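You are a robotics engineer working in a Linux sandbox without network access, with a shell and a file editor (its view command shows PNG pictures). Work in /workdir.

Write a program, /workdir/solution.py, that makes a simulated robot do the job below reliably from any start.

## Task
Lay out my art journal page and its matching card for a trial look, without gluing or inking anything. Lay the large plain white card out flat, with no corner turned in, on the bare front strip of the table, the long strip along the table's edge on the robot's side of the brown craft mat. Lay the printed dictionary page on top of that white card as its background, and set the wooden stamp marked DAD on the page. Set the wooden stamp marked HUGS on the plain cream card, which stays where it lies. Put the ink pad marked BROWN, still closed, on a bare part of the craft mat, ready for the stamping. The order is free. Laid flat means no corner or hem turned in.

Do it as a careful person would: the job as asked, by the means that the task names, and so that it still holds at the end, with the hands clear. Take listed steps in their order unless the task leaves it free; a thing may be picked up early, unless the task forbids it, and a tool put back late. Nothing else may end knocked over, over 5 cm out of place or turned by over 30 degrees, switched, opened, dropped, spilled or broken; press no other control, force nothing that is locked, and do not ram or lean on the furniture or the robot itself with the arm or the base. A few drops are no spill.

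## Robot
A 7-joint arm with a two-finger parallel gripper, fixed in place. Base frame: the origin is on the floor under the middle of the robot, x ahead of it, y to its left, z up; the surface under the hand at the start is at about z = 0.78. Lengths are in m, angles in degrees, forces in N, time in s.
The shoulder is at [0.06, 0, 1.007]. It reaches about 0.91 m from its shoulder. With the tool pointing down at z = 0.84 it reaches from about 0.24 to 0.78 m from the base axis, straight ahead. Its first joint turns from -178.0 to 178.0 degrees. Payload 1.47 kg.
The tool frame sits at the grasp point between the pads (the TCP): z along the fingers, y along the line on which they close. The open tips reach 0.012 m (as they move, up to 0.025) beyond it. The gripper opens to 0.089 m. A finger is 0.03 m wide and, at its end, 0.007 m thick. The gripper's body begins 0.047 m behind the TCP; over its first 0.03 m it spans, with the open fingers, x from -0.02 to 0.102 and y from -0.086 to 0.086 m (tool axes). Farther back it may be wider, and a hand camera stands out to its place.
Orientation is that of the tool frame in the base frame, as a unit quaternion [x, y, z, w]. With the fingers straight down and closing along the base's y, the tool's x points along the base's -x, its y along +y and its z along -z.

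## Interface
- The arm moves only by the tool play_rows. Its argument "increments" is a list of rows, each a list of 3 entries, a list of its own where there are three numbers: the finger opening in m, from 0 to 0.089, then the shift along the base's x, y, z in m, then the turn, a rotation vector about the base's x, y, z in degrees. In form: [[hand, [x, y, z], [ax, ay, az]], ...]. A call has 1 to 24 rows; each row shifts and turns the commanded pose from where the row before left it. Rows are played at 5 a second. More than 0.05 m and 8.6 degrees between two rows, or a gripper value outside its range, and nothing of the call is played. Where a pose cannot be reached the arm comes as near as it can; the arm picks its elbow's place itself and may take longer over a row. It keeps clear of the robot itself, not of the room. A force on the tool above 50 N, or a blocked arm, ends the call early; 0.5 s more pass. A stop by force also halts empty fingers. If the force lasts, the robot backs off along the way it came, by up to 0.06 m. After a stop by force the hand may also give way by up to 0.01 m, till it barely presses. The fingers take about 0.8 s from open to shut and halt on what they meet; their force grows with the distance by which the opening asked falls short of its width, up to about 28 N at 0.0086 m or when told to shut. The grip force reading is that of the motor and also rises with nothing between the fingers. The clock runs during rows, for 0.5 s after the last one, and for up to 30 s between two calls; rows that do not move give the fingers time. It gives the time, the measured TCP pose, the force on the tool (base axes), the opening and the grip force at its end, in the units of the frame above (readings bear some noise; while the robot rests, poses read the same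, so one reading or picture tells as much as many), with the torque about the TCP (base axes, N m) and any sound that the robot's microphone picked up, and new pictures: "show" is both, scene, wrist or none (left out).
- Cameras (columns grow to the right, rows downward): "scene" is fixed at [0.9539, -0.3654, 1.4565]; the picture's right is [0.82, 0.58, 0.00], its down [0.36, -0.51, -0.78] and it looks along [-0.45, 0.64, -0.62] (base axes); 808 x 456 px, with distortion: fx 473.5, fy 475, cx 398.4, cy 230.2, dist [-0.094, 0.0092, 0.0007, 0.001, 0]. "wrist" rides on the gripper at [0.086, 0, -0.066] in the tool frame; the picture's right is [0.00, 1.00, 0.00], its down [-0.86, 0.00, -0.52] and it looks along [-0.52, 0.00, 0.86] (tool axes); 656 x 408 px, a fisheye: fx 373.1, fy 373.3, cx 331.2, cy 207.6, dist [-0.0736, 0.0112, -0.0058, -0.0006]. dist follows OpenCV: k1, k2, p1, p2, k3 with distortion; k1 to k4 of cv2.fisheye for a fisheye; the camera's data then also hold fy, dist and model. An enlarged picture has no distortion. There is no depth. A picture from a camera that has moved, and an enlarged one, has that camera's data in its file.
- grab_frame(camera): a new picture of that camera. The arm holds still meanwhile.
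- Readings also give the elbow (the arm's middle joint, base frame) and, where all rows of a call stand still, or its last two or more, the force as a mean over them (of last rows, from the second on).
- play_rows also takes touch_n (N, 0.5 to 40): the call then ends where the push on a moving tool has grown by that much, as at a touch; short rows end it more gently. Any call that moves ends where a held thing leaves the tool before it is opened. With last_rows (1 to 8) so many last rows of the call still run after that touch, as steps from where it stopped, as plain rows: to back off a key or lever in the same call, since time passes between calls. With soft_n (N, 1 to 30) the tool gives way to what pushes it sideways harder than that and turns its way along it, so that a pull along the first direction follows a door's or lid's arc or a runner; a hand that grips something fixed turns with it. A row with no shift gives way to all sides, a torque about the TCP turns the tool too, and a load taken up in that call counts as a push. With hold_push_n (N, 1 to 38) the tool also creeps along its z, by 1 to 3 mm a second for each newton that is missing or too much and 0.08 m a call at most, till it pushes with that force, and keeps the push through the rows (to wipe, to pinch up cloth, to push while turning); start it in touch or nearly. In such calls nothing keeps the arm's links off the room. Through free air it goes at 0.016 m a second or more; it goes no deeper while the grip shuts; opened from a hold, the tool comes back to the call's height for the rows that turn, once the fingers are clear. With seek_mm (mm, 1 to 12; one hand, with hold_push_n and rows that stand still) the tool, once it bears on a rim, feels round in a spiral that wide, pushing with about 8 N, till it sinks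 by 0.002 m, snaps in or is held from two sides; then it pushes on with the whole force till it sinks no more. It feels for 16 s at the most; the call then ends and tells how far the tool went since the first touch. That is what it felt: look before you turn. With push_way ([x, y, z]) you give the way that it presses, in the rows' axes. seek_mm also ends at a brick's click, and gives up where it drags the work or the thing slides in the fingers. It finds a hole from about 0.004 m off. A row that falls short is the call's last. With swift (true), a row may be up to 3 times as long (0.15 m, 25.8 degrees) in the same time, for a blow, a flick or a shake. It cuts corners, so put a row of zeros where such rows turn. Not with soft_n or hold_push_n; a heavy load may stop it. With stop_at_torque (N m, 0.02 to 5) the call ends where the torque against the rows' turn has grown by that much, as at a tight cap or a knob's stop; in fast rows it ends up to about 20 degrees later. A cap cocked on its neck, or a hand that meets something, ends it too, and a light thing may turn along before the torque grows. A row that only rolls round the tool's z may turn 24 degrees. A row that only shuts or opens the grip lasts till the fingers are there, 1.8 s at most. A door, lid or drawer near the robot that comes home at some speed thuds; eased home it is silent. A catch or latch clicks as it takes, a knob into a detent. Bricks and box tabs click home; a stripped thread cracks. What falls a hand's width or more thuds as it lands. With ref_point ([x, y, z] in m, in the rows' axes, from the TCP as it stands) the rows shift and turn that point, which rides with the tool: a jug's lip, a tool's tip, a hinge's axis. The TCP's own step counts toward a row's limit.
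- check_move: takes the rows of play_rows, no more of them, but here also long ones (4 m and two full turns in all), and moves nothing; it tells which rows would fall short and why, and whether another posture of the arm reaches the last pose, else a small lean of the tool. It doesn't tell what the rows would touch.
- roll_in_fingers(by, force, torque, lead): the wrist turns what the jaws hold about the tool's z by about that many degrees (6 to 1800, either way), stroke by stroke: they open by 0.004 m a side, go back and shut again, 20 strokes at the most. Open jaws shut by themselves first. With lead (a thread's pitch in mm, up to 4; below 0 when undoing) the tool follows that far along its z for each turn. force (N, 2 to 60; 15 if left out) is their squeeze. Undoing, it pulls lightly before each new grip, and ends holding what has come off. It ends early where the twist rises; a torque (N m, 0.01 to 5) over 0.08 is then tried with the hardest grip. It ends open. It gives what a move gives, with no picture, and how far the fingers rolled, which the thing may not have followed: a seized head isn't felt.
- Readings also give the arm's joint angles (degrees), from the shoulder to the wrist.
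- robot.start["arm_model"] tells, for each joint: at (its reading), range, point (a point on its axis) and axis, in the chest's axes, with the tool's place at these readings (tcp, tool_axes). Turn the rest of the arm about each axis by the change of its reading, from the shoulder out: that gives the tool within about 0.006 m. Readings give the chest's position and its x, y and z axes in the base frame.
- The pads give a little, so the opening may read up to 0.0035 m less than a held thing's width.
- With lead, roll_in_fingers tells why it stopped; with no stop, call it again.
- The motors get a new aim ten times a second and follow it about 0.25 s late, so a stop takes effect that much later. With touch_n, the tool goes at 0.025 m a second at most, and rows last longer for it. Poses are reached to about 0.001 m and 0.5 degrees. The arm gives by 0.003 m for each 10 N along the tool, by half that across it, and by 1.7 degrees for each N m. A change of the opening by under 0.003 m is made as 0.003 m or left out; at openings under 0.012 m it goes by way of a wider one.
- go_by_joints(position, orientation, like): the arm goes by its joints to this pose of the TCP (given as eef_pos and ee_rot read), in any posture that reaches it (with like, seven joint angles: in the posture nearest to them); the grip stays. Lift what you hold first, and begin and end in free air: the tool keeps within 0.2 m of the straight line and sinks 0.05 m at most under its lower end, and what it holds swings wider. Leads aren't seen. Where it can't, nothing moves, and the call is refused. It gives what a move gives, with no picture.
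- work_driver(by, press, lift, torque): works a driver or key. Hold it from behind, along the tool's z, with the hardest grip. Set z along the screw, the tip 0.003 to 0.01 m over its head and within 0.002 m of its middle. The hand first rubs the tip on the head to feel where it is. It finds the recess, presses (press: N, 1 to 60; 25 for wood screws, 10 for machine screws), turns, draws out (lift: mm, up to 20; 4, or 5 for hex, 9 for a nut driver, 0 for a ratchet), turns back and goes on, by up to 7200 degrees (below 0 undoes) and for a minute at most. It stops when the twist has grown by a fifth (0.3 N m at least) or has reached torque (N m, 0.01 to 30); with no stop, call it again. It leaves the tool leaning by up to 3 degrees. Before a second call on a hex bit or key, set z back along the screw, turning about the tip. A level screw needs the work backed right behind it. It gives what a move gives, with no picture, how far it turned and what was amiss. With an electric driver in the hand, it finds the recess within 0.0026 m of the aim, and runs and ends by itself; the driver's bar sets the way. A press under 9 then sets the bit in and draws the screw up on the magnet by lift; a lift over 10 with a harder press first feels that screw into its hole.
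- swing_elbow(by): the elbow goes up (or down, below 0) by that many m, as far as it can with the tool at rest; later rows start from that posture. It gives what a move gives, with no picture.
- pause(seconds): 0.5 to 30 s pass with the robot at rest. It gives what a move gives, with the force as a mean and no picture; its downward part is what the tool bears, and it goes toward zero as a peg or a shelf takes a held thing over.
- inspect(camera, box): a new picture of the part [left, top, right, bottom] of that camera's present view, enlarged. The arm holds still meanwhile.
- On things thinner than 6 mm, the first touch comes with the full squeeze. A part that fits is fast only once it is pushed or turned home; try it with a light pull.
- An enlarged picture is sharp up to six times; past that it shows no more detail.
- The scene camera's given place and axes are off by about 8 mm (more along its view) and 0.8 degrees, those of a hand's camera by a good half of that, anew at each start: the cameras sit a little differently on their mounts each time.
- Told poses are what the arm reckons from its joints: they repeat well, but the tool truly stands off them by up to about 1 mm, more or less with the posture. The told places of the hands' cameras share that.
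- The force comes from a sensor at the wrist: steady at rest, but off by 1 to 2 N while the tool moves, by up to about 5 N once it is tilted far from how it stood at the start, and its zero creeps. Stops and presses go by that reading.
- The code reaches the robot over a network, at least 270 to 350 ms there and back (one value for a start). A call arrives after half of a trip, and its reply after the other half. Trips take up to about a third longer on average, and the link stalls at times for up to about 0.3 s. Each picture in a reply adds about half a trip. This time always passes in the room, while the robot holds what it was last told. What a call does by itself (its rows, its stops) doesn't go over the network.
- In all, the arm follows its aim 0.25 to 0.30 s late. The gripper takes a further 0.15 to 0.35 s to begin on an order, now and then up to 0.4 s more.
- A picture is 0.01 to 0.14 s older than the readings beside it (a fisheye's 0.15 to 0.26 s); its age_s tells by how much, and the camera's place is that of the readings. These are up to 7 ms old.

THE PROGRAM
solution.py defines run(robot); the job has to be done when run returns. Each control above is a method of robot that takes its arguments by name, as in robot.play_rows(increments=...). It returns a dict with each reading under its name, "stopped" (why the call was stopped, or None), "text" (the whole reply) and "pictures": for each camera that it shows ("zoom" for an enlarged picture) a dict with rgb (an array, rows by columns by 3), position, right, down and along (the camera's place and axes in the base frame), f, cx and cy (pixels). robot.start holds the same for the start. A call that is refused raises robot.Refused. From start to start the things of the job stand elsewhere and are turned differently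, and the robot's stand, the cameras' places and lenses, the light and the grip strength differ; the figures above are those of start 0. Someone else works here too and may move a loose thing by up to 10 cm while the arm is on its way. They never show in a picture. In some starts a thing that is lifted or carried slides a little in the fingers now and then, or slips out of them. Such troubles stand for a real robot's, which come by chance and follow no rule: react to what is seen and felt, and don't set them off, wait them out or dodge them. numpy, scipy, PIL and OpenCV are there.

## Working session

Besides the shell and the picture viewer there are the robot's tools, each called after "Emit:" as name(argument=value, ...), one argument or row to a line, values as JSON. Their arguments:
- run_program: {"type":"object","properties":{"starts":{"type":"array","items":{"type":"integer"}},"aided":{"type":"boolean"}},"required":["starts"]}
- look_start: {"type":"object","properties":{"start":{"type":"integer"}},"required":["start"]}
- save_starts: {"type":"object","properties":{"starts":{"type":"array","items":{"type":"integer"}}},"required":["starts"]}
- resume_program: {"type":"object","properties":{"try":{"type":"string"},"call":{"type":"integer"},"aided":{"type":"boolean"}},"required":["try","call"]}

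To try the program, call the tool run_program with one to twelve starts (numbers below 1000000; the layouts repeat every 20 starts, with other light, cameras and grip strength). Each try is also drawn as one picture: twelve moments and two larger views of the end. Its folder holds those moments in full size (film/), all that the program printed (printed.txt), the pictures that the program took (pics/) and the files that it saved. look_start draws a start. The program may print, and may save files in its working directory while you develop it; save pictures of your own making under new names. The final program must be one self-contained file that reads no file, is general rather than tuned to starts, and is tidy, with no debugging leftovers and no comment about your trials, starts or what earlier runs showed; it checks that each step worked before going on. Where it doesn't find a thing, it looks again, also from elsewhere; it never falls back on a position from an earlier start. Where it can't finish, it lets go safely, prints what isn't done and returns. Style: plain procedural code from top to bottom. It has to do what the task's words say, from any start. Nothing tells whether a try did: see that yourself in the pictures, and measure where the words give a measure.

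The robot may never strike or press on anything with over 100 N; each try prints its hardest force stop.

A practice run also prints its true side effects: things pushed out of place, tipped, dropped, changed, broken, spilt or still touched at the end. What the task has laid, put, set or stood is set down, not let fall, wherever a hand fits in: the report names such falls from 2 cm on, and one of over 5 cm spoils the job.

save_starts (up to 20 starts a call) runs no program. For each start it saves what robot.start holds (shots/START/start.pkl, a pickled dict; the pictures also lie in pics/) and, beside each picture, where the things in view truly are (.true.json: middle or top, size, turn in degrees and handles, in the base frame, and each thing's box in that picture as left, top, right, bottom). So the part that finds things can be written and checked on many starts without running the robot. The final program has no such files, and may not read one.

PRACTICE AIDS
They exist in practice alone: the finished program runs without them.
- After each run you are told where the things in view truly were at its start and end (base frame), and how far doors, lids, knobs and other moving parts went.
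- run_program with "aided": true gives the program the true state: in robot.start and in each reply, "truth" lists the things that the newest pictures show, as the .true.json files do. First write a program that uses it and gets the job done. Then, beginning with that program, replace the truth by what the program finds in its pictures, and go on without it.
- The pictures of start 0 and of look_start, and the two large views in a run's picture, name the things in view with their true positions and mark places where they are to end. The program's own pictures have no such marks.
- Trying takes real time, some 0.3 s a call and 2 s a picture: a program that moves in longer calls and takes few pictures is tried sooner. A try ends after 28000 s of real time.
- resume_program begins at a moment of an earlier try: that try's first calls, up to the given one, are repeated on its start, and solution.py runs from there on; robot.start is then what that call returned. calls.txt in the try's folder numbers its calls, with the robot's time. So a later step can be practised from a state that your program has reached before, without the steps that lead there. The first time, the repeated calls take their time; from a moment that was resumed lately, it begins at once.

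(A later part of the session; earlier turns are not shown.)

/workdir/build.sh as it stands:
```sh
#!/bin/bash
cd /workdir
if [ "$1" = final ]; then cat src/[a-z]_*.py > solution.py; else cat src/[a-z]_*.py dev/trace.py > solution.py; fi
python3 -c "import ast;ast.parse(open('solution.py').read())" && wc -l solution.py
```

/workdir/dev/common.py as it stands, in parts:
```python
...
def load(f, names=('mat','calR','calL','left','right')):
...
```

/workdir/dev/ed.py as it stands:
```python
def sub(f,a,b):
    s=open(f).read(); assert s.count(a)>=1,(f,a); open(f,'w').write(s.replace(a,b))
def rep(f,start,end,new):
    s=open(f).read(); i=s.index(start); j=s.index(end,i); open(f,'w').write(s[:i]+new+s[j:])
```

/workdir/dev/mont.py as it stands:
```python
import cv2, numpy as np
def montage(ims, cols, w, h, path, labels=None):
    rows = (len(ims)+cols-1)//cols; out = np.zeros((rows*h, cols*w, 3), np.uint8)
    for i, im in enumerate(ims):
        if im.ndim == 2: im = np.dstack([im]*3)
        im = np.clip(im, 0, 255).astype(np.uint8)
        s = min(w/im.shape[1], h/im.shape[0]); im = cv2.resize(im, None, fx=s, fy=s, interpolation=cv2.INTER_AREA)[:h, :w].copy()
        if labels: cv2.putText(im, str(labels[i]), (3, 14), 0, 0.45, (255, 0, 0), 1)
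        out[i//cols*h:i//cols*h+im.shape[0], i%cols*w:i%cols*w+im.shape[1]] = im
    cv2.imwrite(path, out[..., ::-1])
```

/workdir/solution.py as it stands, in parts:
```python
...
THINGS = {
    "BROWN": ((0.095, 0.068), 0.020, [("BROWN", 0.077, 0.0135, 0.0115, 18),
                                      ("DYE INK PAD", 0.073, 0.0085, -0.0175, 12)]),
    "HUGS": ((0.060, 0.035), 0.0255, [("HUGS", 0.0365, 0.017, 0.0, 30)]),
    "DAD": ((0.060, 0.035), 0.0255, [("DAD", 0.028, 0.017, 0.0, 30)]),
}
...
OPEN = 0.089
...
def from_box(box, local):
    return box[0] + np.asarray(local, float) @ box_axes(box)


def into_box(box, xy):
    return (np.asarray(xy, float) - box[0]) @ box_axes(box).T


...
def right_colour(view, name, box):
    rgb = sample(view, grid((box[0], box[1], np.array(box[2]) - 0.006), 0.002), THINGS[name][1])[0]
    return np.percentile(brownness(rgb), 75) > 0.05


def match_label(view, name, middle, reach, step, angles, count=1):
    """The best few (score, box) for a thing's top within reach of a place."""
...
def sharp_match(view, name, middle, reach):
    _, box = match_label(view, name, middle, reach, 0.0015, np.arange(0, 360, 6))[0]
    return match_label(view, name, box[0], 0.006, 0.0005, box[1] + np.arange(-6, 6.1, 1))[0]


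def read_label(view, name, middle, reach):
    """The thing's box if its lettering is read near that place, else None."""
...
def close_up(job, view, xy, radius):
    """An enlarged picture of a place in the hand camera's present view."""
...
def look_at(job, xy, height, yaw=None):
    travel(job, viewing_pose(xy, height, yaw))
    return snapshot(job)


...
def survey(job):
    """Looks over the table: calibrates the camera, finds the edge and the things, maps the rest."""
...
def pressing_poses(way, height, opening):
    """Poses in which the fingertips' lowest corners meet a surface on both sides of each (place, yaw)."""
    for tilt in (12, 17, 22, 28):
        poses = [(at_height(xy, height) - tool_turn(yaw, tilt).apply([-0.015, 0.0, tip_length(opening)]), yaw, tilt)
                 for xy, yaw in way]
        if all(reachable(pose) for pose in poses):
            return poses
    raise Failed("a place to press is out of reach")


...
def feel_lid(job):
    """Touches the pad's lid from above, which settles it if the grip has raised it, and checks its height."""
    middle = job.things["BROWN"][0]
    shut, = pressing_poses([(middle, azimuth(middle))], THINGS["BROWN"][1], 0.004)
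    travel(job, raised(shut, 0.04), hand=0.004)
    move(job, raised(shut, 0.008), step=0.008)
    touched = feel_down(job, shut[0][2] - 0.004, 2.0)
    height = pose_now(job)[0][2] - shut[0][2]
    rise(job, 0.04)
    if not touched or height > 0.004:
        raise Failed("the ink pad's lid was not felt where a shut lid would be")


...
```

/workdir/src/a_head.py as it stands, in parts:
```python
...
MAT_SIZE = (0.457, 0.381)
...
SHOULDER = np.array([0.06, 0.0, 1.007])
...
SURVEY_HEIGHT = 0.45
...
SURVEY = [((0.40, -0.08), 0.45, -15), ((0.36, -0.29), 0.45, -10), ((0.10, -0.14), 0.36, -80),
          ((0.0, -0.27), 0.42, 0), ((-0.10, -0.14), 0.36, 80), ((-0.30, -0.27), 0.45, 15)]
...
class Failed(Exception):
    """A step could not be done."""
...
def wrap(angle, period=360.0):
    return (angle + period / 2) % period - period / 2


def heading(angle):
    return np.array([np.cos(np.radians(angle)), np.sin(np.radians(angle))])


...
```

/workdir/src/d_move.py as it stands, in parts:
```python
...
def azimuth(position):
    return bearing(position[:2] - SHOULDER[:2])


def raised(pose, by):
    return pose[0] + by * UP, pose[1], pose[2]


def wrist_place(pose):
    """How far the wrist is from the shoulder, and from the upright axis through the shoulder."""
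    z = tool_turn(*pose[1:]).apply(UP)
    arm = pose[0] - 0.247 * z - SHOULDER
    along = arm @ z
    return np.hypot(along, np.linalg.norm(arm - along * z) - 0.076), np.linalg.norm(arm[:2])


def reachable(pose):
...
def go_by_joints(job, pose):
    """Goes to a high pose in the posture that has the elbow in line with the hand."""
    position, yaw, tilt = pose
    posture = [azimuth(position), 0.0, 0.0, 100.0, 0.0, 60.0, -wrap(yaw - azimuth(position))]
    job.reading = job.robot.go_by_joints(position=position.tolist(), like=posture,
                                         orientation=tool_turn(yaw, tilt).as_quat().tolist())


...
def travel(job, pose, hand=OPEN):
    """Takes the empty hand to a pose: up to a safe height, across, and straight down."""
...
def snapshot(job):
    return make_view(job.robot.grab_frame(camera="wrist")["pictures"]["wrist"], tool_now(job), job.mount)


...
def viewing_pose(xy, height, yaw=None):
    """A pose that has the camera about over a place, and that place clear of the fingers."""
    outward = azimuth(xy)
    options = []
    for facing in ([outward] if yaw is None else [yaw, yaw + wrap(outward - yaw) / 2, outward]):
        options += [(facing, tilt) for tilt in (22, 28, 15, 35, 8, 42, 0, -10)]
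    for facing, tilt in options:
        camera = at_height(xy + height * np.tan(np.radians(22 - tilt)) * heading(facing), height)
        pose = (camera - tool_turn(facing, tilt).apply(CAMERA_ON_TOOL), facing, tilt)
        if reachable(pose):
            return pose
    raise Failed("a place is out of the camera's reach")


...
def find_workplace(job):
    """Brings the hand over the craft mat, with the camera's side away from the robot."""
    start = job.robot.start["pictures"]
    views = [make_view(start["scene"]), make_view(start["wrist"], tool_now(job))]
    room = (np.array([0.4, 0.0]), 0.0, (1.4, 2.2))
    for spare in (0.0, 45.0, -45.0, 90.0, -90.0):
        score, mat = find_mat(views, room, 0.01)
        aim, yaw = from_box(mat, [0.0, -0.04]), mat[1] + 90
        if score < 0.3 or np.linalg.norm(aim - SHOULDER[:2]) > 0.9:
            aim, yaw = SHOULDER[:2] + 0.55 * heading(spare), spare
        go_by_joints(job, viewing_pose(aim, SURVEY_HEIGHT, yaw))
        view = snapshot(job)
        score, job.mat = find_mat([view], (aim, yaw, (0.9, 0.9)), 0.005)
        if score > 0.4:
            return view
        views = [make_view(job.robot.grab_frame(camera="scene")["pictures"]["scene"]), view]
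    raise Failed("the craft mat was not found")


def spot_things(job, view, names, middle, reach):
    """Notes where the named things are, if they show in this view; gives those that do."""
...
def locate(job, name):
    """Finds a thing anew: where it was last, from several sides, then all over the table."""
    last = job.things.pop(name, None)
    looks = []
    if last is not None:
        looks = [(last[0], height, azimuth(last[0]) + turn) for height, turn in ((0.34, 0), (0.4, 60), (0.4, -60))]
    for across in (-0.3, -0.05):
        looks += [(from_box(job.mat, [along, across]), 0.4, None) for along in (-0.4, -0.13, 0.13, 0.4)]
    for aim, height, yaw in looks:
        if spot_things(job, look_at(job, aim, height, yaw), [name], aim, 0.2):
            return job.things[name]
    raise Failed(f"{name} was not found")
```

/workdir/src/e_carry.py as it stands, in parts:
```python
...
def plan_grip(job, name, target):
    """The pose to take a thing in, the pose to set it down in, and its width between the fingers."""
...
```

View /workdir/runs/010_start102/film.png

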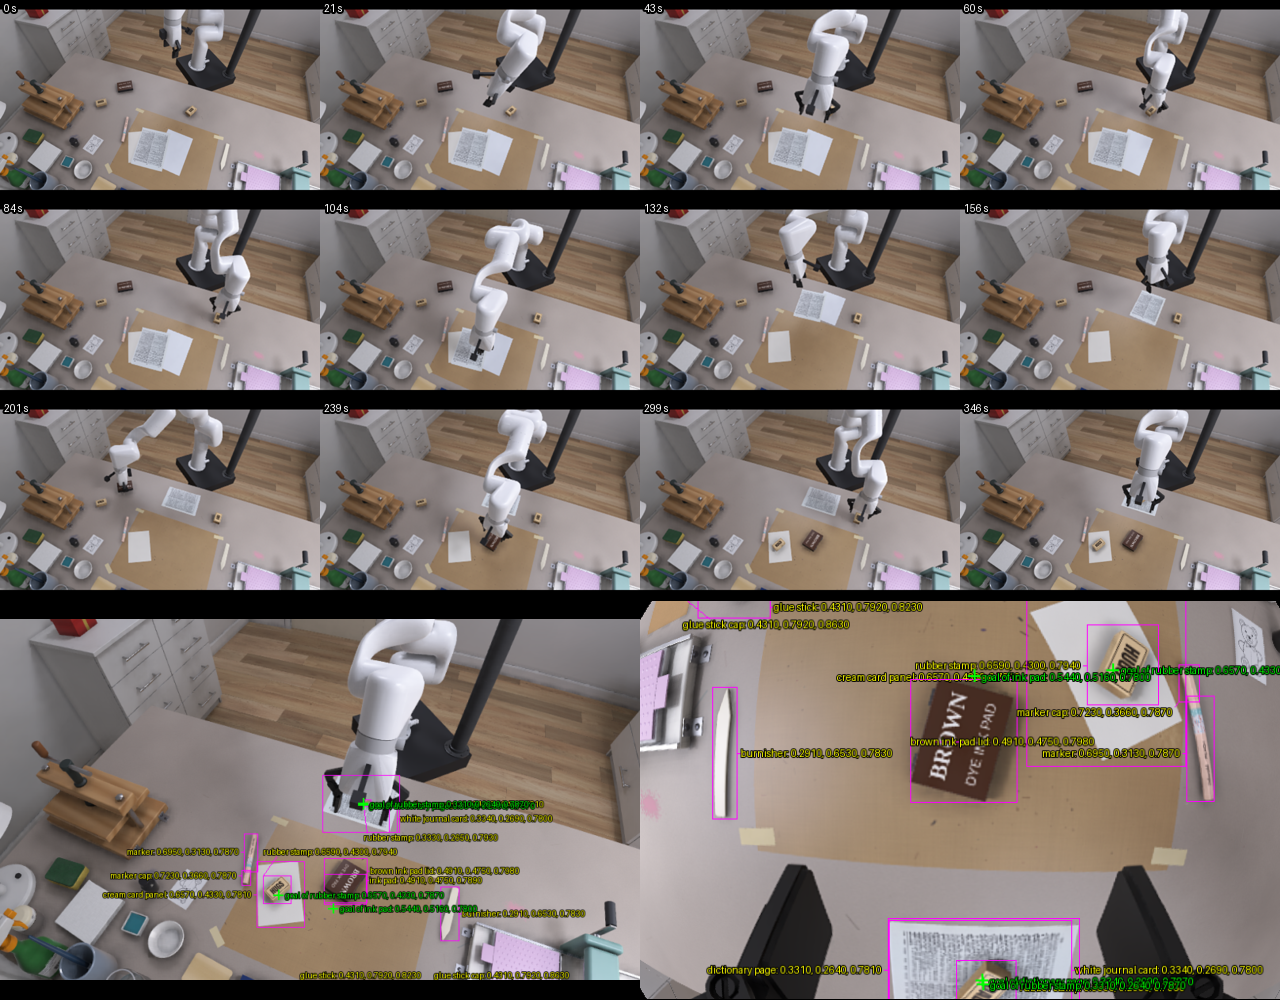

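```bash
cd /workdir && cat dev/common.py dev/vw.py; cat > dev/x_other.py <<'E'

def run(robot):
    job = SimpleNamespace(robot=robot, reading=robot.start, hand=OPEN, held=None, mount=np.zeros(6),
                          mat=None, edge=None, clutter=[], things={}, page=None, card=None, cream=None, goal=None)
    survey(job)
    import pickle
    out=[]
    for along in (-0.4, -0.13, 0.13, 0.4):
        aim = from_box(job.mat, [along, 0.22])
        try:
            view = look_at(job, aim, 0.45)
        except Failed as e:
            print(along, e); continue
        for name in THINGS:
            for score, box in match_label(view, name, aim, 0.2, 0.002, np.arange(0, 360, 8), 3):
                if score > 0.55:
                    z = close_up(job, view, box[0], 0.075)
                    s2, b2 = sharp_match(z, name, box[0], 0.012)
                    print(along, name, np.round(into_box(job.mat, box[0]), 3), '%.2f %.2f' % (score, s2), right_colour(z, name, b2), read_label(z, name, box[0], 0.012) is not None)
E
cat src/[a-z]_*.py dev/x_other.py > solution.py
```

```text
import sys, pickle, json, glob, time; sys.path.insert(0,'dev')
from mont import *
for _f in sorted(glob.glob('src/[a-c]_*.py')): exec(open(_f).read())
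np.set_printoptions(precision=1, suppress=True, linewidth=200)
def load(f, names=('mat','calR','calL','left','right')):
    D=pickle.load(open(f,'rb')); L={x['tag']:x for x in D['log']}
    m=[x for x in D['truth'] if x['name']=='craft mat'][0]
    mat=(np.array(m['top'][:2]),m['yaw'],MAT_SIZE)
    V={k:make_view(x['pic'],(x['pos'],Rotation.from_quat(x['quat']),x['opening'])) for k,x in L.items()}
    mount,m2,n=calibrate([V[k] for k in names],mat)
    V={k:make_view(v['picture'],v['tool'],mount) for k,v in V.items()}
    T={}
    st=sorted([x for x in D['truth'] if x['name']=='rubber stamp' and into_box(mat,x['centre'][:2])[1]<0.1],key=lambda x:into_box(mat,x['centre'][:2])[0])
    pad=[x for x in D['truth'] if x['name']=='ink pad' and into_box(mat,x['centre'][:2])[1]<0.1][0]
    for k,x in (('DAD',st[0]),('HUGS',st[-1]),('BROWN',pad)): T[k]=(np.array(x['centre'][:2]),x['yaw'],tuple(x['size'][:2]))
    for k,n_,sz in (('card','white',CARD_SIZE),('page','dict',PAGE_SIZE),('cream','cream',CREAM_SIZE)):
        c=np.array([x for x in D['truth'] if x['name'].startswith(n_)][0]['own_corners'])[:,:2]
        T[k]=(c.mean(0),bearing(c[2]-c[1]+c[3]-c[0]),sz)
    T['mat']=mat
    return V,T,m2,mount
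def err(a,b,period=180): return '(%.1f %.1f %.1f)'%(*((a[0]-b[0])*1000),wrap(a[1]-b[1],period)) if a is not None else 'None'
import sys, pickle, glob, numpy as np, cv2
sys.path.insert(0,'/workdir/dev')
exec(''.join(open(f).read() for f in sorted(glob.glob('/workdir/src/[a-z]_*.py'))))
def loadrun(d):
    D=pickle.load(open(f'/workdir/runs/{d}/views.pkl','rb'))
    V=[make_view(v['pic'],(v['tool'][0],Rotation.from_quat(v['tool'][1]),v['tool'][2]),D['mount']) for v in D['views']]
    return D,V
def sheet(imgs,name,cols=2,w=656):
    ims=[cv2.resize(np.ascontiguousarray(i).astype(np.uint8),(w,int(w*i.shape[0]/i.shape[1]))) for i in imgs]
    h=max(i.shape[0] for i in ims); rows=(len(ims)+cols-1)//cols
    out=np.zeros((rows*h,cols*w,3),np.uint8)
    for k,i in enumerate(ims): out[k//cols*h:k//cols*h+i.shape[0],k%cols*w:(k%cols+1)*w]=i
    cv2.imwrite(f'/workdir/v/{name}.png',out[...,::-1])
if __name__=='__main__':
    imgs=[]
    for a in sys.argv[2:]:
        d,ks=a.split(':'); D,V=loadrun(d)
        imgs+=[V[int(k)]['rgb'] for k in ks.split(',')]
    sheet(imgs,sys.argv[1])
```

Emit:
run_program(
  starts=[2,14],
)

```text
start 2: the program ran to its end; ended at 54 s after 41 calls; force stops 0; side effects: none; picture: runs/011_start2/film.png
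truly, at the start (base frame, m): white journal card middle [0.51, 0.523, 0.781], its own corners [[0.388, 0.506, 0.781], [0.483, 0.403, 0.781], [0.632, 0.54, 0.781], [0.538, 0.643, 0.781]], 100% lying open; table front strip top [0.325, 0.255, 0.78], turned -45.0 degrees; dictionary page middle [0.605, 0.466, 0.781], its own corners [[0.482, 0.433, 0.781], [0.606, 0.339, 0.783], [0.726, 0.5, 0.783], [0.604, 0.593, 0.781]], 100% lying open; rubber stamp middle [0.32, 0.359, 0.793], turned -160.0 degrees; rubber stamp middle [0.778, 0.099, 0.793], turned 175.0 degrees; cream card panel middle [0.659, 0.432, 0.781], its own corners [[0.581, 0.372, 0.781], [0.687, 0.338, 0.781], [0.736, 0.492, 0.781], [0.63, 0.526, 0.781]], 100% lying open; ink pad middle [0.611, 0.031, 0.788], turned -11.0 degrees; craft mat top [0.544, 0.516, 0.78], turned -45.0 degrees; burnisher middle [0.292, 0.652, 0.783], turned 42.0 degrees; press crank middle [0.035, 0.841, 0.891], turned to -0.0 degrees (shut 0.0, open 360.0)
truly, at the end (base frame, m): white journal card middle [0.51, 0.523, 0.781], its own corners [[0.388, 0.506, 0.781], [0.483, 0.403, 0.781], [0.632, 0.54, 0.781], [0.538, 0.643, 0.781]], 100% lying open; table front strip top [0.325, 0.255, 0.78], turned -45.0 degrees; dictionary page middle [0.605, 0.466, 0.781], its own corners [[0.482, 0.433, 0.781], [0.606, 0.339, 0.783], [0.726, 0.5, 0.783], [0.604, 0.593, 0.781]], 100% lying open; rubber stamp middle [0.32, 0.359, 0.793], turned -160.0 degrees; rubber stamp middle [0.778, 0.099, 0.793], turned 175.0 degrees; cream card panel middle [0.659, 0.432, 0.781], its own corners [[0.581, 0.372, 0.781], [0.687, 0.338, 0.781], [0.736, 0.492, 0.781], [0.63, 0.526, 0.781]], 100% lying open; ink pad middle [0.611, 0.031, 0.788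], turned -11.0 degrees; craft mat top [0.544, 0.516, 0.78], turned -45.0 degrees; marker cap middle [0.723, 0.365, 0.787], turned -28.0 degrees; marker middle [0.696, 0.312, 0.787], turned -28.0 degrees; blue ink pad lid middle [0.788, 0.647, 0.798], turned to -0.0 degrees (shut 0.0, open 105.0); ink pad middle [0.788, 0.647, 0.788], turned -45.0 degrees; plywood plaque middle [0.877, 0.559, 0.782], turned -48.0 degrees; bear picture card middle [0.877, 0.332, 0.781], its own corners [[0.82, 0.331, 0.782], [0.864, 0.277, 0.781], [0.934, 0.333, 0.781], [0.89, 0.388, 0.782]], 100% lying open; mixing dish middle [0.944, 0.449, 0.793], turned -45.0 degrees
truly, parts that move: press crank turns from 0 (shut) to 360 (open) degrees: -0 at the start, -0 to -0 on the way, -0 at the end; brown ink pad lid turns from 0 (shut) to 105 (open) degrees: -0 at the start, -0 to -0 on the way, -0 at the end; screw handle turns from 0 (shut) to 360 (open) degrees: 0 at the start, 0 to 0 on the way, 0 at the end; press platen slides from 0 (shut) to 41 (open) mm: 0 at the start, 0 to 0 on the way, 0 at the end; blue ink pad lid turns from 0 (shut) to 105 (open) degrees: -0 at the start, -0 to -0 on the way, -0 at the end
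-0.4 a place is out of the camera's reach
-0.13 BROWN [-0.216  0.348] 0.71 0.57 True False
-0.13 BROWN [-0.279  0.281] 0.70 0.52 True False
-0.13 BROWN [-0.129  0.346] 0.69 0.50 True False
-0.13 HUGS [-0.032  0.31 ] 0.62 0.54 True False
-0.13 HUGS [0.058 0.274] 0.56 0.32 False False
-0.13 DAD [-0.255  0.109] 0.62 0.48 True False
-0.13 DAD [-0.028  0.311] 0.57 0.47 True False
0.13 BROWN [0.19  0.219] 0.67 0.44 True False
0.13 BROWN [0.212 0.339] 0.64 0.45 True False
0.13 HUGS [-0.033  0.31 ] 0.58 0.55 True False
0.13 DAD [-0.152  0.281] 0.55 0.29 True False
0.4 a place is out of the camera's reach

start 14: the program ran to its end; ended at 80 s after 64 calls; force stops 0; side effects: none; picture: runs/011_start14/film.png
truly, at the start (base frame, m): white journal card middle [0.475, 0.488, 0.781], its own corners [[0.353, 0.471, 0.781], [0.447, 0.368, 0.781], [0.597, 0.505, 0.781], [0.502, 0.608, 0.781]], 100% lying open; table front strip top [0.29, 0.219, 0.78], turned -45.0 degrees; dictionary page middle [0.569, 0.431, 0.781], its own corners [[0.447, 0.398, 0.781], [0.571, 0.304, 0.783], [0.691, 0.465, 0.783], [0.569, 0.558, 0.781]], 100% lying open; rubber stamp middle [0.112, 0.456, 0.793], turned 122.0 degrees; rubber stamp middle [0.593, 0.123, 0.793], turned 19.0 degrees; cream card panel middle [0.623, 0.397, 0.781], its own corners [[0.546, 0.336, 0.781], [0.652, 0.303, 0.781], [0.701, 0.457, 0.781], [0.595, 0.491, 0.781]], 100% lying open; ink pad middle [0.645, -0.185, 0.788], turned 98.0 degrees; craft mat top [0.509, 0.481, 0.78], turned -45.0 degrees; brown ink pad lid middle [0.645, -0.185, 0.798], turned to -0.0 degrees (shut 0.0, open 105.0); marker middle [0.66, 0.277, 0.787], turned -28.0 degrees
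truly, at the end (base frame, m): white journal card middle [0.475, 0.488, 0.781], its own corners [[0.353, 0.471, 0.781], [0.447, 0.368, 0.781], [0.597, 0.505, 0.781], [0.502, 0.608, 0.781]], 100% lying open; table front strip top [0.29, 0.219, 0.78], turned -45.0 degrees; dictionary page middle [0.569, 0.431, 0.781], its own corners [[0.447, 0.398, 0.781], [0.571, 0.304, 0.783], [0.691, 0.465, 0.783], [0.569, 0.558, 0.781]], 100% lying open; rubber stamp middle [0.112, 0.456, 0.793], turned 122.0 degrees; rubber stamp middle [0.593, 0.123, 0.793], turned 19.0 degrees; cream card panel middle [0.623, 0.397, 0.781], its own corners [[0.546, 0.336, 0.781], [0.652, 0.303, 0.781], [0.701, 0.457, 0.781], [0.595, 0.491, 0.781]], 100% lying open; ink pad middle [0.645, -0.185, 0.788], turned 98.0 degrees; craft mat top [0.509, 0.481, 0.78], turned -45.0 degrees; ink bottle cap middle [0.926, 0.262, 0.829], turned -45.0 degrees; bear picture card middle [0.841, 0.297, 0.781], its own corners [[0.784, 0.296, 0.782], [0.828, 0.242, 0.781], [0.898, 0.298, 0.781], [0.854, 0.353, 0.782]], 100% lying open; marker cap middle [0.688, 0.33, 0.787], turned -28.0 degrees; ink bottle middle [0.926, 0.262, 0.806], turned -45.0 degrees; marker middle [0.66, 0.277, 0.787], turned -28.0 degrees; mixing dish middle [0.908, 0.414, 0.793], turned -45.0 degrees; paint pan middle [0.979, 0.343, 0.787], turned -39.0 degrees; water mist bottle trigger middle [1.156, 0.336, 0.96], turned to -0.0 degrees (shut 0.0, open 20.0)
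truly, parts that move: brown ink pad lid turns from 0 (shut) to 105 (open) degrees: -0 at the start, -0 to -0 on the way, -0 at the end; screw handle turns from 0 (shut) to 360 (open) degrees: 0 at the start, 0 to 0 on the way, 0 at the end; press crank turns from 0 (shut) to 360 (open) degrees: -0 at the start, -0 to -0 on the way, -0 at the end; embossing folder turns from 0 (shut) to 97 (open) degrees: -0 at the start, -0 to -0 on the way, -0 at the end; press carriage slides from 0 (shut) to 265 (open) mm: -0 at the start, -0 to -0 on the way, -0 at the end; press roller turns from 0 (shut) to 360 (open) degrees: -0 at the start, -0 to -0 on the way, -0 at the end; blue ink pad lid turns from 0 (shut) to 105 (open) degrees: -0 at the start, -0 to -0 on the way, -0 at the end; water mist bottle trigger turns from 0 (shut) to 20 (open) degrees: -0 at the start, -0 to -0 on the way, -0 at the end
-0.4 BROWN [-0.218  0.349] 0.68 0.28 True False
-0.4 BROWN [-0.193  0.317] 0.66 0.29 True False
-0.4 BROWN [-0.51   0.072] 0.64 0.48 False False
-0.4 HUGS [-0.386  0.323] 0.58 0.25 False False
-0.4 HUGS [-0.28   0.367] 0.57 0.36 True False
-0.4 HUGS [-0.523  0.252] 0.55 0.40 True False
-0.4 DAD [-0.555  0.195] 0.59 0.48 False False
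-0.4 DAD [-0.281  0.099] 0.59 0.33 False False
-0.13 BROWN [-0.216  0.348] 0.72 0.58 True False
-0.13 BROWN [-0.279  0.279] 0.70 0.54 True False
-0.13 BROWN [-0.129  0.28 ] 0.70 0.55 True False
-0.13 HUGS [-0.032  0.31 ] 0.62 0.55 True False
-0.13 HUGS [0.058 0.274] 0.56 0.39 False False
-0.13 HUGS [-0.     0.298] 0.55 0.26 True False
-0.13 DAD [-0.253  0.113] 0.61 0.46 False False
-0.13 DAD [0.093 0.281] 0.55 0.45 False False
0.13 BROWN [0.208 0.22 ] 0.69 0.44 True False
0.13 BROWN [0.21  0.341] 0.64 0.45 True False
0.13 BROWN [0.173 0.245] 0.58 0.49 True False
0.13 HUGS [-0.03  0.31] 0.57 0.54 True False
0.13 HUGS [0.223 0.315] 0.56 0.27 True False
0.13 DAD [0.094 0.279] 0.58 0.46 False False
0.13 DAD [-0.152  0.282] 0.55 0.30 True False
0.4 BROWN [0.217 0.241] 0.68 0.48 True False
0.4 BROWN [0.219 0.317] 0.67 0.46 True False
0.4 BROWN [0.631 0.19 ] 0.57 0.42 True False
0.4 HUGS [0.622 0.208] 0.59 0.38 True False
0.4 DAD [0.62  0.207] 0.58 0.30 True False
0.4 DAD [0.503 0.421] 0.56 0.35 False False
```

```bash
cd /workdir; cat > dev/layouts.py <<'E'
import json,glob,pickle,sys,numpy as np
exec(open('/workdir/src/a_head.py').read())
for s in range(20):
    T=[]
    for f in glob.glob(f'/workdir/shots/{s}/pics/*.true.json'):
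        d=json.load(open(f)); T+= d if isinstance(d,list) else d['things']
    m=[t for t in T if t['name']=='craft mat'][0]
    mat=(np.array(m['top'][:2]),m['yaw'],MAT_SIZE)
    base=into_box(mat,[0,0])
    seen=set(); out=[]
    for t in T:
        if t['name'] in('rubber stamp','ink pad'):
            uv=into_box(mat,t['centre'][:2]); k=tuple(np.round(uv,3))
            if uv[1]<0.15 and k not in seen:
                seen.add(k); out.append((uv[0],'%s(%.2f %.2f a%4.0f r%.2f)'%(t['name'][0],*uv,wrap(t['yaw']-mat[1]),np.linalg.norm(np.array(t['centre'][:2])-SHOULDER[:2]))))
    st=pickle.load(open(f'/workdir/shots/{s}/start.pkl','rb'))
    print(s,'yaw',m['yaw'],'base(%.3f %.3f)'%tuple(base),'mat r%.2f'%np.linalg.norm(mat[0]-SHOULDER[:2]),*[o for _,o in sorted(out)], 'eef',np.round(st['eef_pos'],2))
E
python3 dev/layouts.py
```

```text
0 yaw -45.0 base(-0.020 -0.800) mat r0.76 r(-0.15 -0.24 a  92 r0.54) i(0.31 -0.34 a  18 r0.51) r(0.52 -0.21 a  63 r0.74) eef [0.37 0.2  1.11]
1 yaw -45.0 base(0.030 -0.800) mat r0.76 r(-0.34 -0.31 a  17 r0.61) i(0.33 -0.26 a 156 r0.55) r(0.49 -0.09 a -73 r0.79) eef [0.22 0.29 1.09]
2 yaw -45.0 base(-0.020 -0.750) mat r0.71 r(-0.05 -0.27 a-115 r0.44) i(0.39 -0.30 a  34 r0.55) r(0.46 -0.13 a-140 r0.72) eef [0.17 0.47 1.09]
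3 yaw -45.0 base(-0.020 -0.800) mat r0.76 r(-0.43 -0.35 a -20 r0.61) i(0.21 -0.38 a -72 r0.42) r(0.34 -0.04 a-145 r0.79) eef [0.48 0.02 1.02]
4 yaw -45.0 base(0.081 -0.700) mat r0.67 r(-0.18 -0.27 a  18 r0.49) i(0.25 -0.36 a-144 r0.33) r(0.34 -0.15 a   0 r0.55) eef [0.35 0.4  1.1 ]
5 yaw -45.0 base(0.080 -0.750) mat r0.72 r(-0.22 -0.32 a-149 r0.52) i(0.41 -0.38 a -98 r0.44) r(0.43 -0.01 a  70 r0.76) eef [0.21 0.46 1.03]
6 yaw -45.0 base(0.081 -0.700) mat r0.67 r(-0.30 -0.30 a 117 r0.56) i(0.25 -0.40 a   9 r0.29) r(0.49 -0.16 a  82 r0.62) eef [0.43 0.18 1.05]
7 yaw -90.0 base(0.080 -0.700) mat r0.64 r(-0.37 -0.42 a 174 r0.50) i(0.45 -0.32 a-175 r0.49) r(0.46 -0.09 a -82 r0.67) eef [ 0.39 -0.35  1.07]
8 yaw -45.0 base(0.030 -0.750) mat r0.71 r(-0.30 -0.37 a  87 r0.50) i(0.15 -0.29 a  43 r0.43) r(0.36 -0.02 a -15 r0.74) eef [ 0.39 -0.01  1.06]
9 yaw -45.0 base(0.030 -0.750) mat r0.71 r(-0.14 -0.28 a-180 r0.48) i(0.30 -0.38 a  75 r0.40) r(0.38 -0.12 a 178 r0.66) eef [0.38 0.05 1.1 ]
10 yaw -45.0 base(0.030 -0.700) mat r0.66 r(-0.05 -0.30 a-113 r0.38) r(0.33 -0.21 a  94 r0.52) i(0.46 -0.24 a-117 r0.58) eef [ 0.5  -0.03  1.01]
11 yaw -45.0 base(0.030 -0.750) mat r0.71 r(-0.24 -0.26 a -23 r0.55) r(0.36 -0.11 a 131 r0.66) i(0.54 -0.35 a 138 r0.59) eef [0.25 0.45 1.08]
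12 yaw -45.0 base(0.030 -0.750) mat r0.71 r(-0.19 -0.25 a-178 r0.52) i(0.42 -0.42 a -57 r0.45) r(0.54 -0.13 a-117 r0.74) eef [0.29 0.38 1.05]
13 yaw -45.0 base(0.030 -0.750) mat r0.71 r(-0.10 -0.29 a -63 r0.45) r(0.34 -0.07 a 166 r0.69) i(0.54 -0.44 a-180 r0.54) eef [0.43 0.08 1.08]
14 yaw -45.0 base(-0.020 -0.700) mat r0.66 r(-0.26 -0.30 a 167 r0.46) r(0.31 -0.19 a  64 r0.55) i(0.57 -0.37 a 143 r0.61) eef [0.42 0.03 1.07]
15 yaw -45.0 base(-0.020 -0.700) mat r0.66 r(-0.15 -0.35 a -19 r0.35) i(0.33 -0.29 a-151 r0.48) r(0.49 -0.18 a  48 r0.68) eef [0.41 0.34 1.05]
16 yaw -45.0 base(0.080 -0.800) mat r0.77 r(-0.04 -0.42 a 165 r0.38) i(0.13 -0.24 a  85 r0.51) r(0.42 -0.14 a-146 r0.69) eef [0.08 0.45 1.09]
17 yaw -45.0 base(0.030 -0.750) mat r0.71 r(-0.34 -0.38 a  73 r0.53) i(0.51 -0.41 a  15 r0.53) r(0.54 -0.20 a -52 r0.69) eef [0.45 0.18 1.05]
18 yaw -45.0 base(0.030 -0.700) mat r0.66 r(-0.24 -0.24 a  18 r0.52) r(0.34 -0.14 a  22 r0.59) i(0.58 -0.40 a-106 r0.56) eef [0.4  0.05 1.1 ]
19 yaw -45.0 base(0.030 -0.750) mat r0.71 r(-0.16 -0.45 a -96 r0.35) r(0.35 -0.12 a  89 r0.64) i(0.40 -0.38 a -96 r0.47) eef [0.53 0.06 1.04]
```

```bash
cd /workdir && cat > dev/reach.py <<'E'
import glob,numpy as np,collections
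exec(''.join(open(f).read() for f in sorted(glob.glob('/workdir/src/[a-z]_*.py'))))
rng=np.random.default_rng(0)
for yaw in (-45,-90,0,-135):
  for v in (-0.65,-0.7,-0.75,-0.8,-0.85):
    row=[]
    for u in (-0.07,-0.02,0.03,0.08,0.13):
        mat=(-from_box((np.zeros(2),yaw),[u,v]),yaw,MAT_SIZE)
        job=SimpleNamespace(mat=mat,clutter=[],things={},edge=0.47)
        B=lambda a,b:from_box(mat,[a,b]); bad=[]
        def T(tag,f):
            try: f()
            except Failed as e: bad.append(tag)
        T('wp',lambda:viewing_pose(B(0,-0.04),SURVEY_HEIGHT,yaw+90))
        for i,(p,h,t) in enumerate(SURVEY): T('s%d'%i,lambda:viewing_pose(B(*p),h,yaw+90+t))
        T('ls',lambda:viewing_pose(B(0,0),0.37,yaw+90)); T('ls2',lambda:viewing_pose(B(0.02,-0.33),0.37,yaw+90))
        T('cream',lambda:viewing_pose(B(0.14,0.02),0.34,yaw+90))
        T('pair',lambda:pressing_poses([(B(0.025,-0.02),yaw+90),(B(0.025,-0.3),yaw+90)],0.001,0.004))
        def page():
            y=yaw+180+8
            if abs(wrap(y-azimuth(B(0.147,-0.27))))>120: y+=180
            pressing_poses([(B(0.147,-0.27),y),(B(0.085,-0.3),y-10),(B(0.045,-0.3),y-10)],0.001,0.06)
        T('page',page)
        def stack():
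            y=azimuth(B(-0.03,-0.3))+43.5
            pressing_poses([(B(-0.03,-0.3),y),(B(0.024,-0.33),y),(B(0.024,-0.33),y-87)],0.001,0.07)
        T('stack',stack)
        def grip(name,p,t):
            job.things={name:(B(*p),rng.uniform(0,360),THINGS[name][0])}; plan_grip(job,name,B(*t))
        T('hugs',lambda:grip('HUGS',(0.35,-0.2),(0.14,0.02)))
        T('dad',lambda:grip('DAD',(-0.2,-0.3),(0.024,-0.33)))
        T('pad',lambda:grip('BROWN',(0.3,-0.3),(-0.01,-0.07)))
        row.append('/'.join(bad) or 'ok')
    print(yaw,v,row)
E
python3 dev/reach.py
```

```text
-45 -0.65 ['stack', 'stack', 'stack', 'stack', 'ok']
-45 -0.7 ['ok', 'ok', 'ok', 'ok', 'ok']
-45 -0.75 ['ok', 'ok', 'ok', 'ok', 'ok']
-45 -0.8 ['ok', 'ok', 'ok', 'ok', 'ok']
-45 -0.85 ['ok', 'ok', 'ok', 'ok', 'ok']
-90 -0.65 ['stack', 'pair/stack', 'pair/stack', 'pair/stack', 'stack']
-90 -0.7 ['ok', 'ok', 'ok', 'ok', 'ok']
-90 -0.75 ['ok', 'ok', 'ok', 'ok', 'ok']
-90 -0.8 ['ok', 'ok', 'ok', 'ok', 'ok']
-90 -0.85 ['ok', 'ok', 'ok', 'ok', 'ok']
0 -0.65 ['ok', 'ok', 'ok', 'ok', 'ok']
0 -0.7 ['ok', 'ok', 'ok', 'ok', 'ok']
0 -0.75 ['ok', 'ok', 'ok', 'ok', 'ok']
0 -0.8 ['ok', 'ok', 'ok', 'ok', 'ok']
0 -0.85 ['pair/hugs', 'pair/hugs', 'pair/hugs', 'pair/hugs', 'pair/hugs']
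-135 -0.65 ['ok', 'stack', 'stack', 'stack', 'stack']
-135 -0.7 ['ok', 'ok', 'ok', 'ok', 'ok']
-135 -0.75 ['ok', 'ok', 'ok', 'ok', 'ok']
-135 -0.8 ['ok', 'ok', 'ok', 'ok', 'ok']
-135 -0.85 ['hugs', 'ok', 'ok', 'ok', 'ok']
```

```bash
cd /workdir && python3 - <<'E'
exec(open('dev/ed.py').read())
sub('src/f_sheets.py',"for tilt in (12, 17, 22, 28):","for tilt in (12, 17, 22, 28, 6, 0):")
sub('src/d_move.py','''    """A pose that has the camera about over a place, and that place clear of the fingers."""''','''    """A pose that has the camera about over a place, and that place clear of the fingers; None if out of reach."""''')
sub('src/d_move.py','''            return pose
    raise Failed("a place is out of the camera's reach")


def look_at(job, xy, height, yaw=None):
    travel(job, viewing_pose(xy, height, yaw))
    return snapshot(job)
''','''            return pose
    return None


def look_at(job, xy, height, yaw=None):
    pose = viewing_pose(xy, height, yaw)
    if pose is None:
        raise Failed("a place is out of the camera's reach")
    travel(job, pose)
    return snapshot(job)
''')
sub('src/d_move.py','''        if score < 0.3 or np.linalg.norm(aim - SHOULDER[:2]) > 0.9:
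            aim, yaw = SHOULDER[:2] + 0.55 * heading(spare), spare
        go_by_joints(job, viewing_pose(aim, SURVEY_HEIGHT, yaw))
''','''        if score < 0.3 or viewing_pose(aim, SURVEY_HEIGHT, yaw) is None:
            aim, yaw = SHOULDER[:2] + 0.55 * heading(spare), spare
        pose = viewing_pose(aim, SURVEY_HEIGHT, yaw)
        try:
            go_by_joints(job, pose)
        except job.robot.Refused:
            travel(job, pose)
''')
sub('src/d_move.py','''    for across in (-0.3, -0.05):
        looks += [(from_box(job.mat, [along, across]), 0.4, None) for along in (-0.4, -0.13, 0.13, 0.4)]
    for aim, height, yaw in looks:
        if spot_things(job, look_at(job, aim, height, yaw), [name], aim, 0.2):
''','''    for across, height in ((-0.3, 0.4), (-0.05, 0.4), (0.2, 0.45)):
        looks += [(from_box(job.mat, [along, across]), height, None) for along in (-0.45, -0.15, 0.15, 0.45)]
    for aim, height, yaw in looks:
        if viewing_pose(aim, height, yaw) and spot_things(job, look_at(job, aim, height, yaw), [name], aim, 0.2):
''')
sub('src/f_sheets.py','''    if not touched or height > 0.004:
        raise''','''    if not touched or height > 0.004:
        locate(job, "BROWN")
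        raise''')
E
./build.sh
```

```text
1289 solution.py
```

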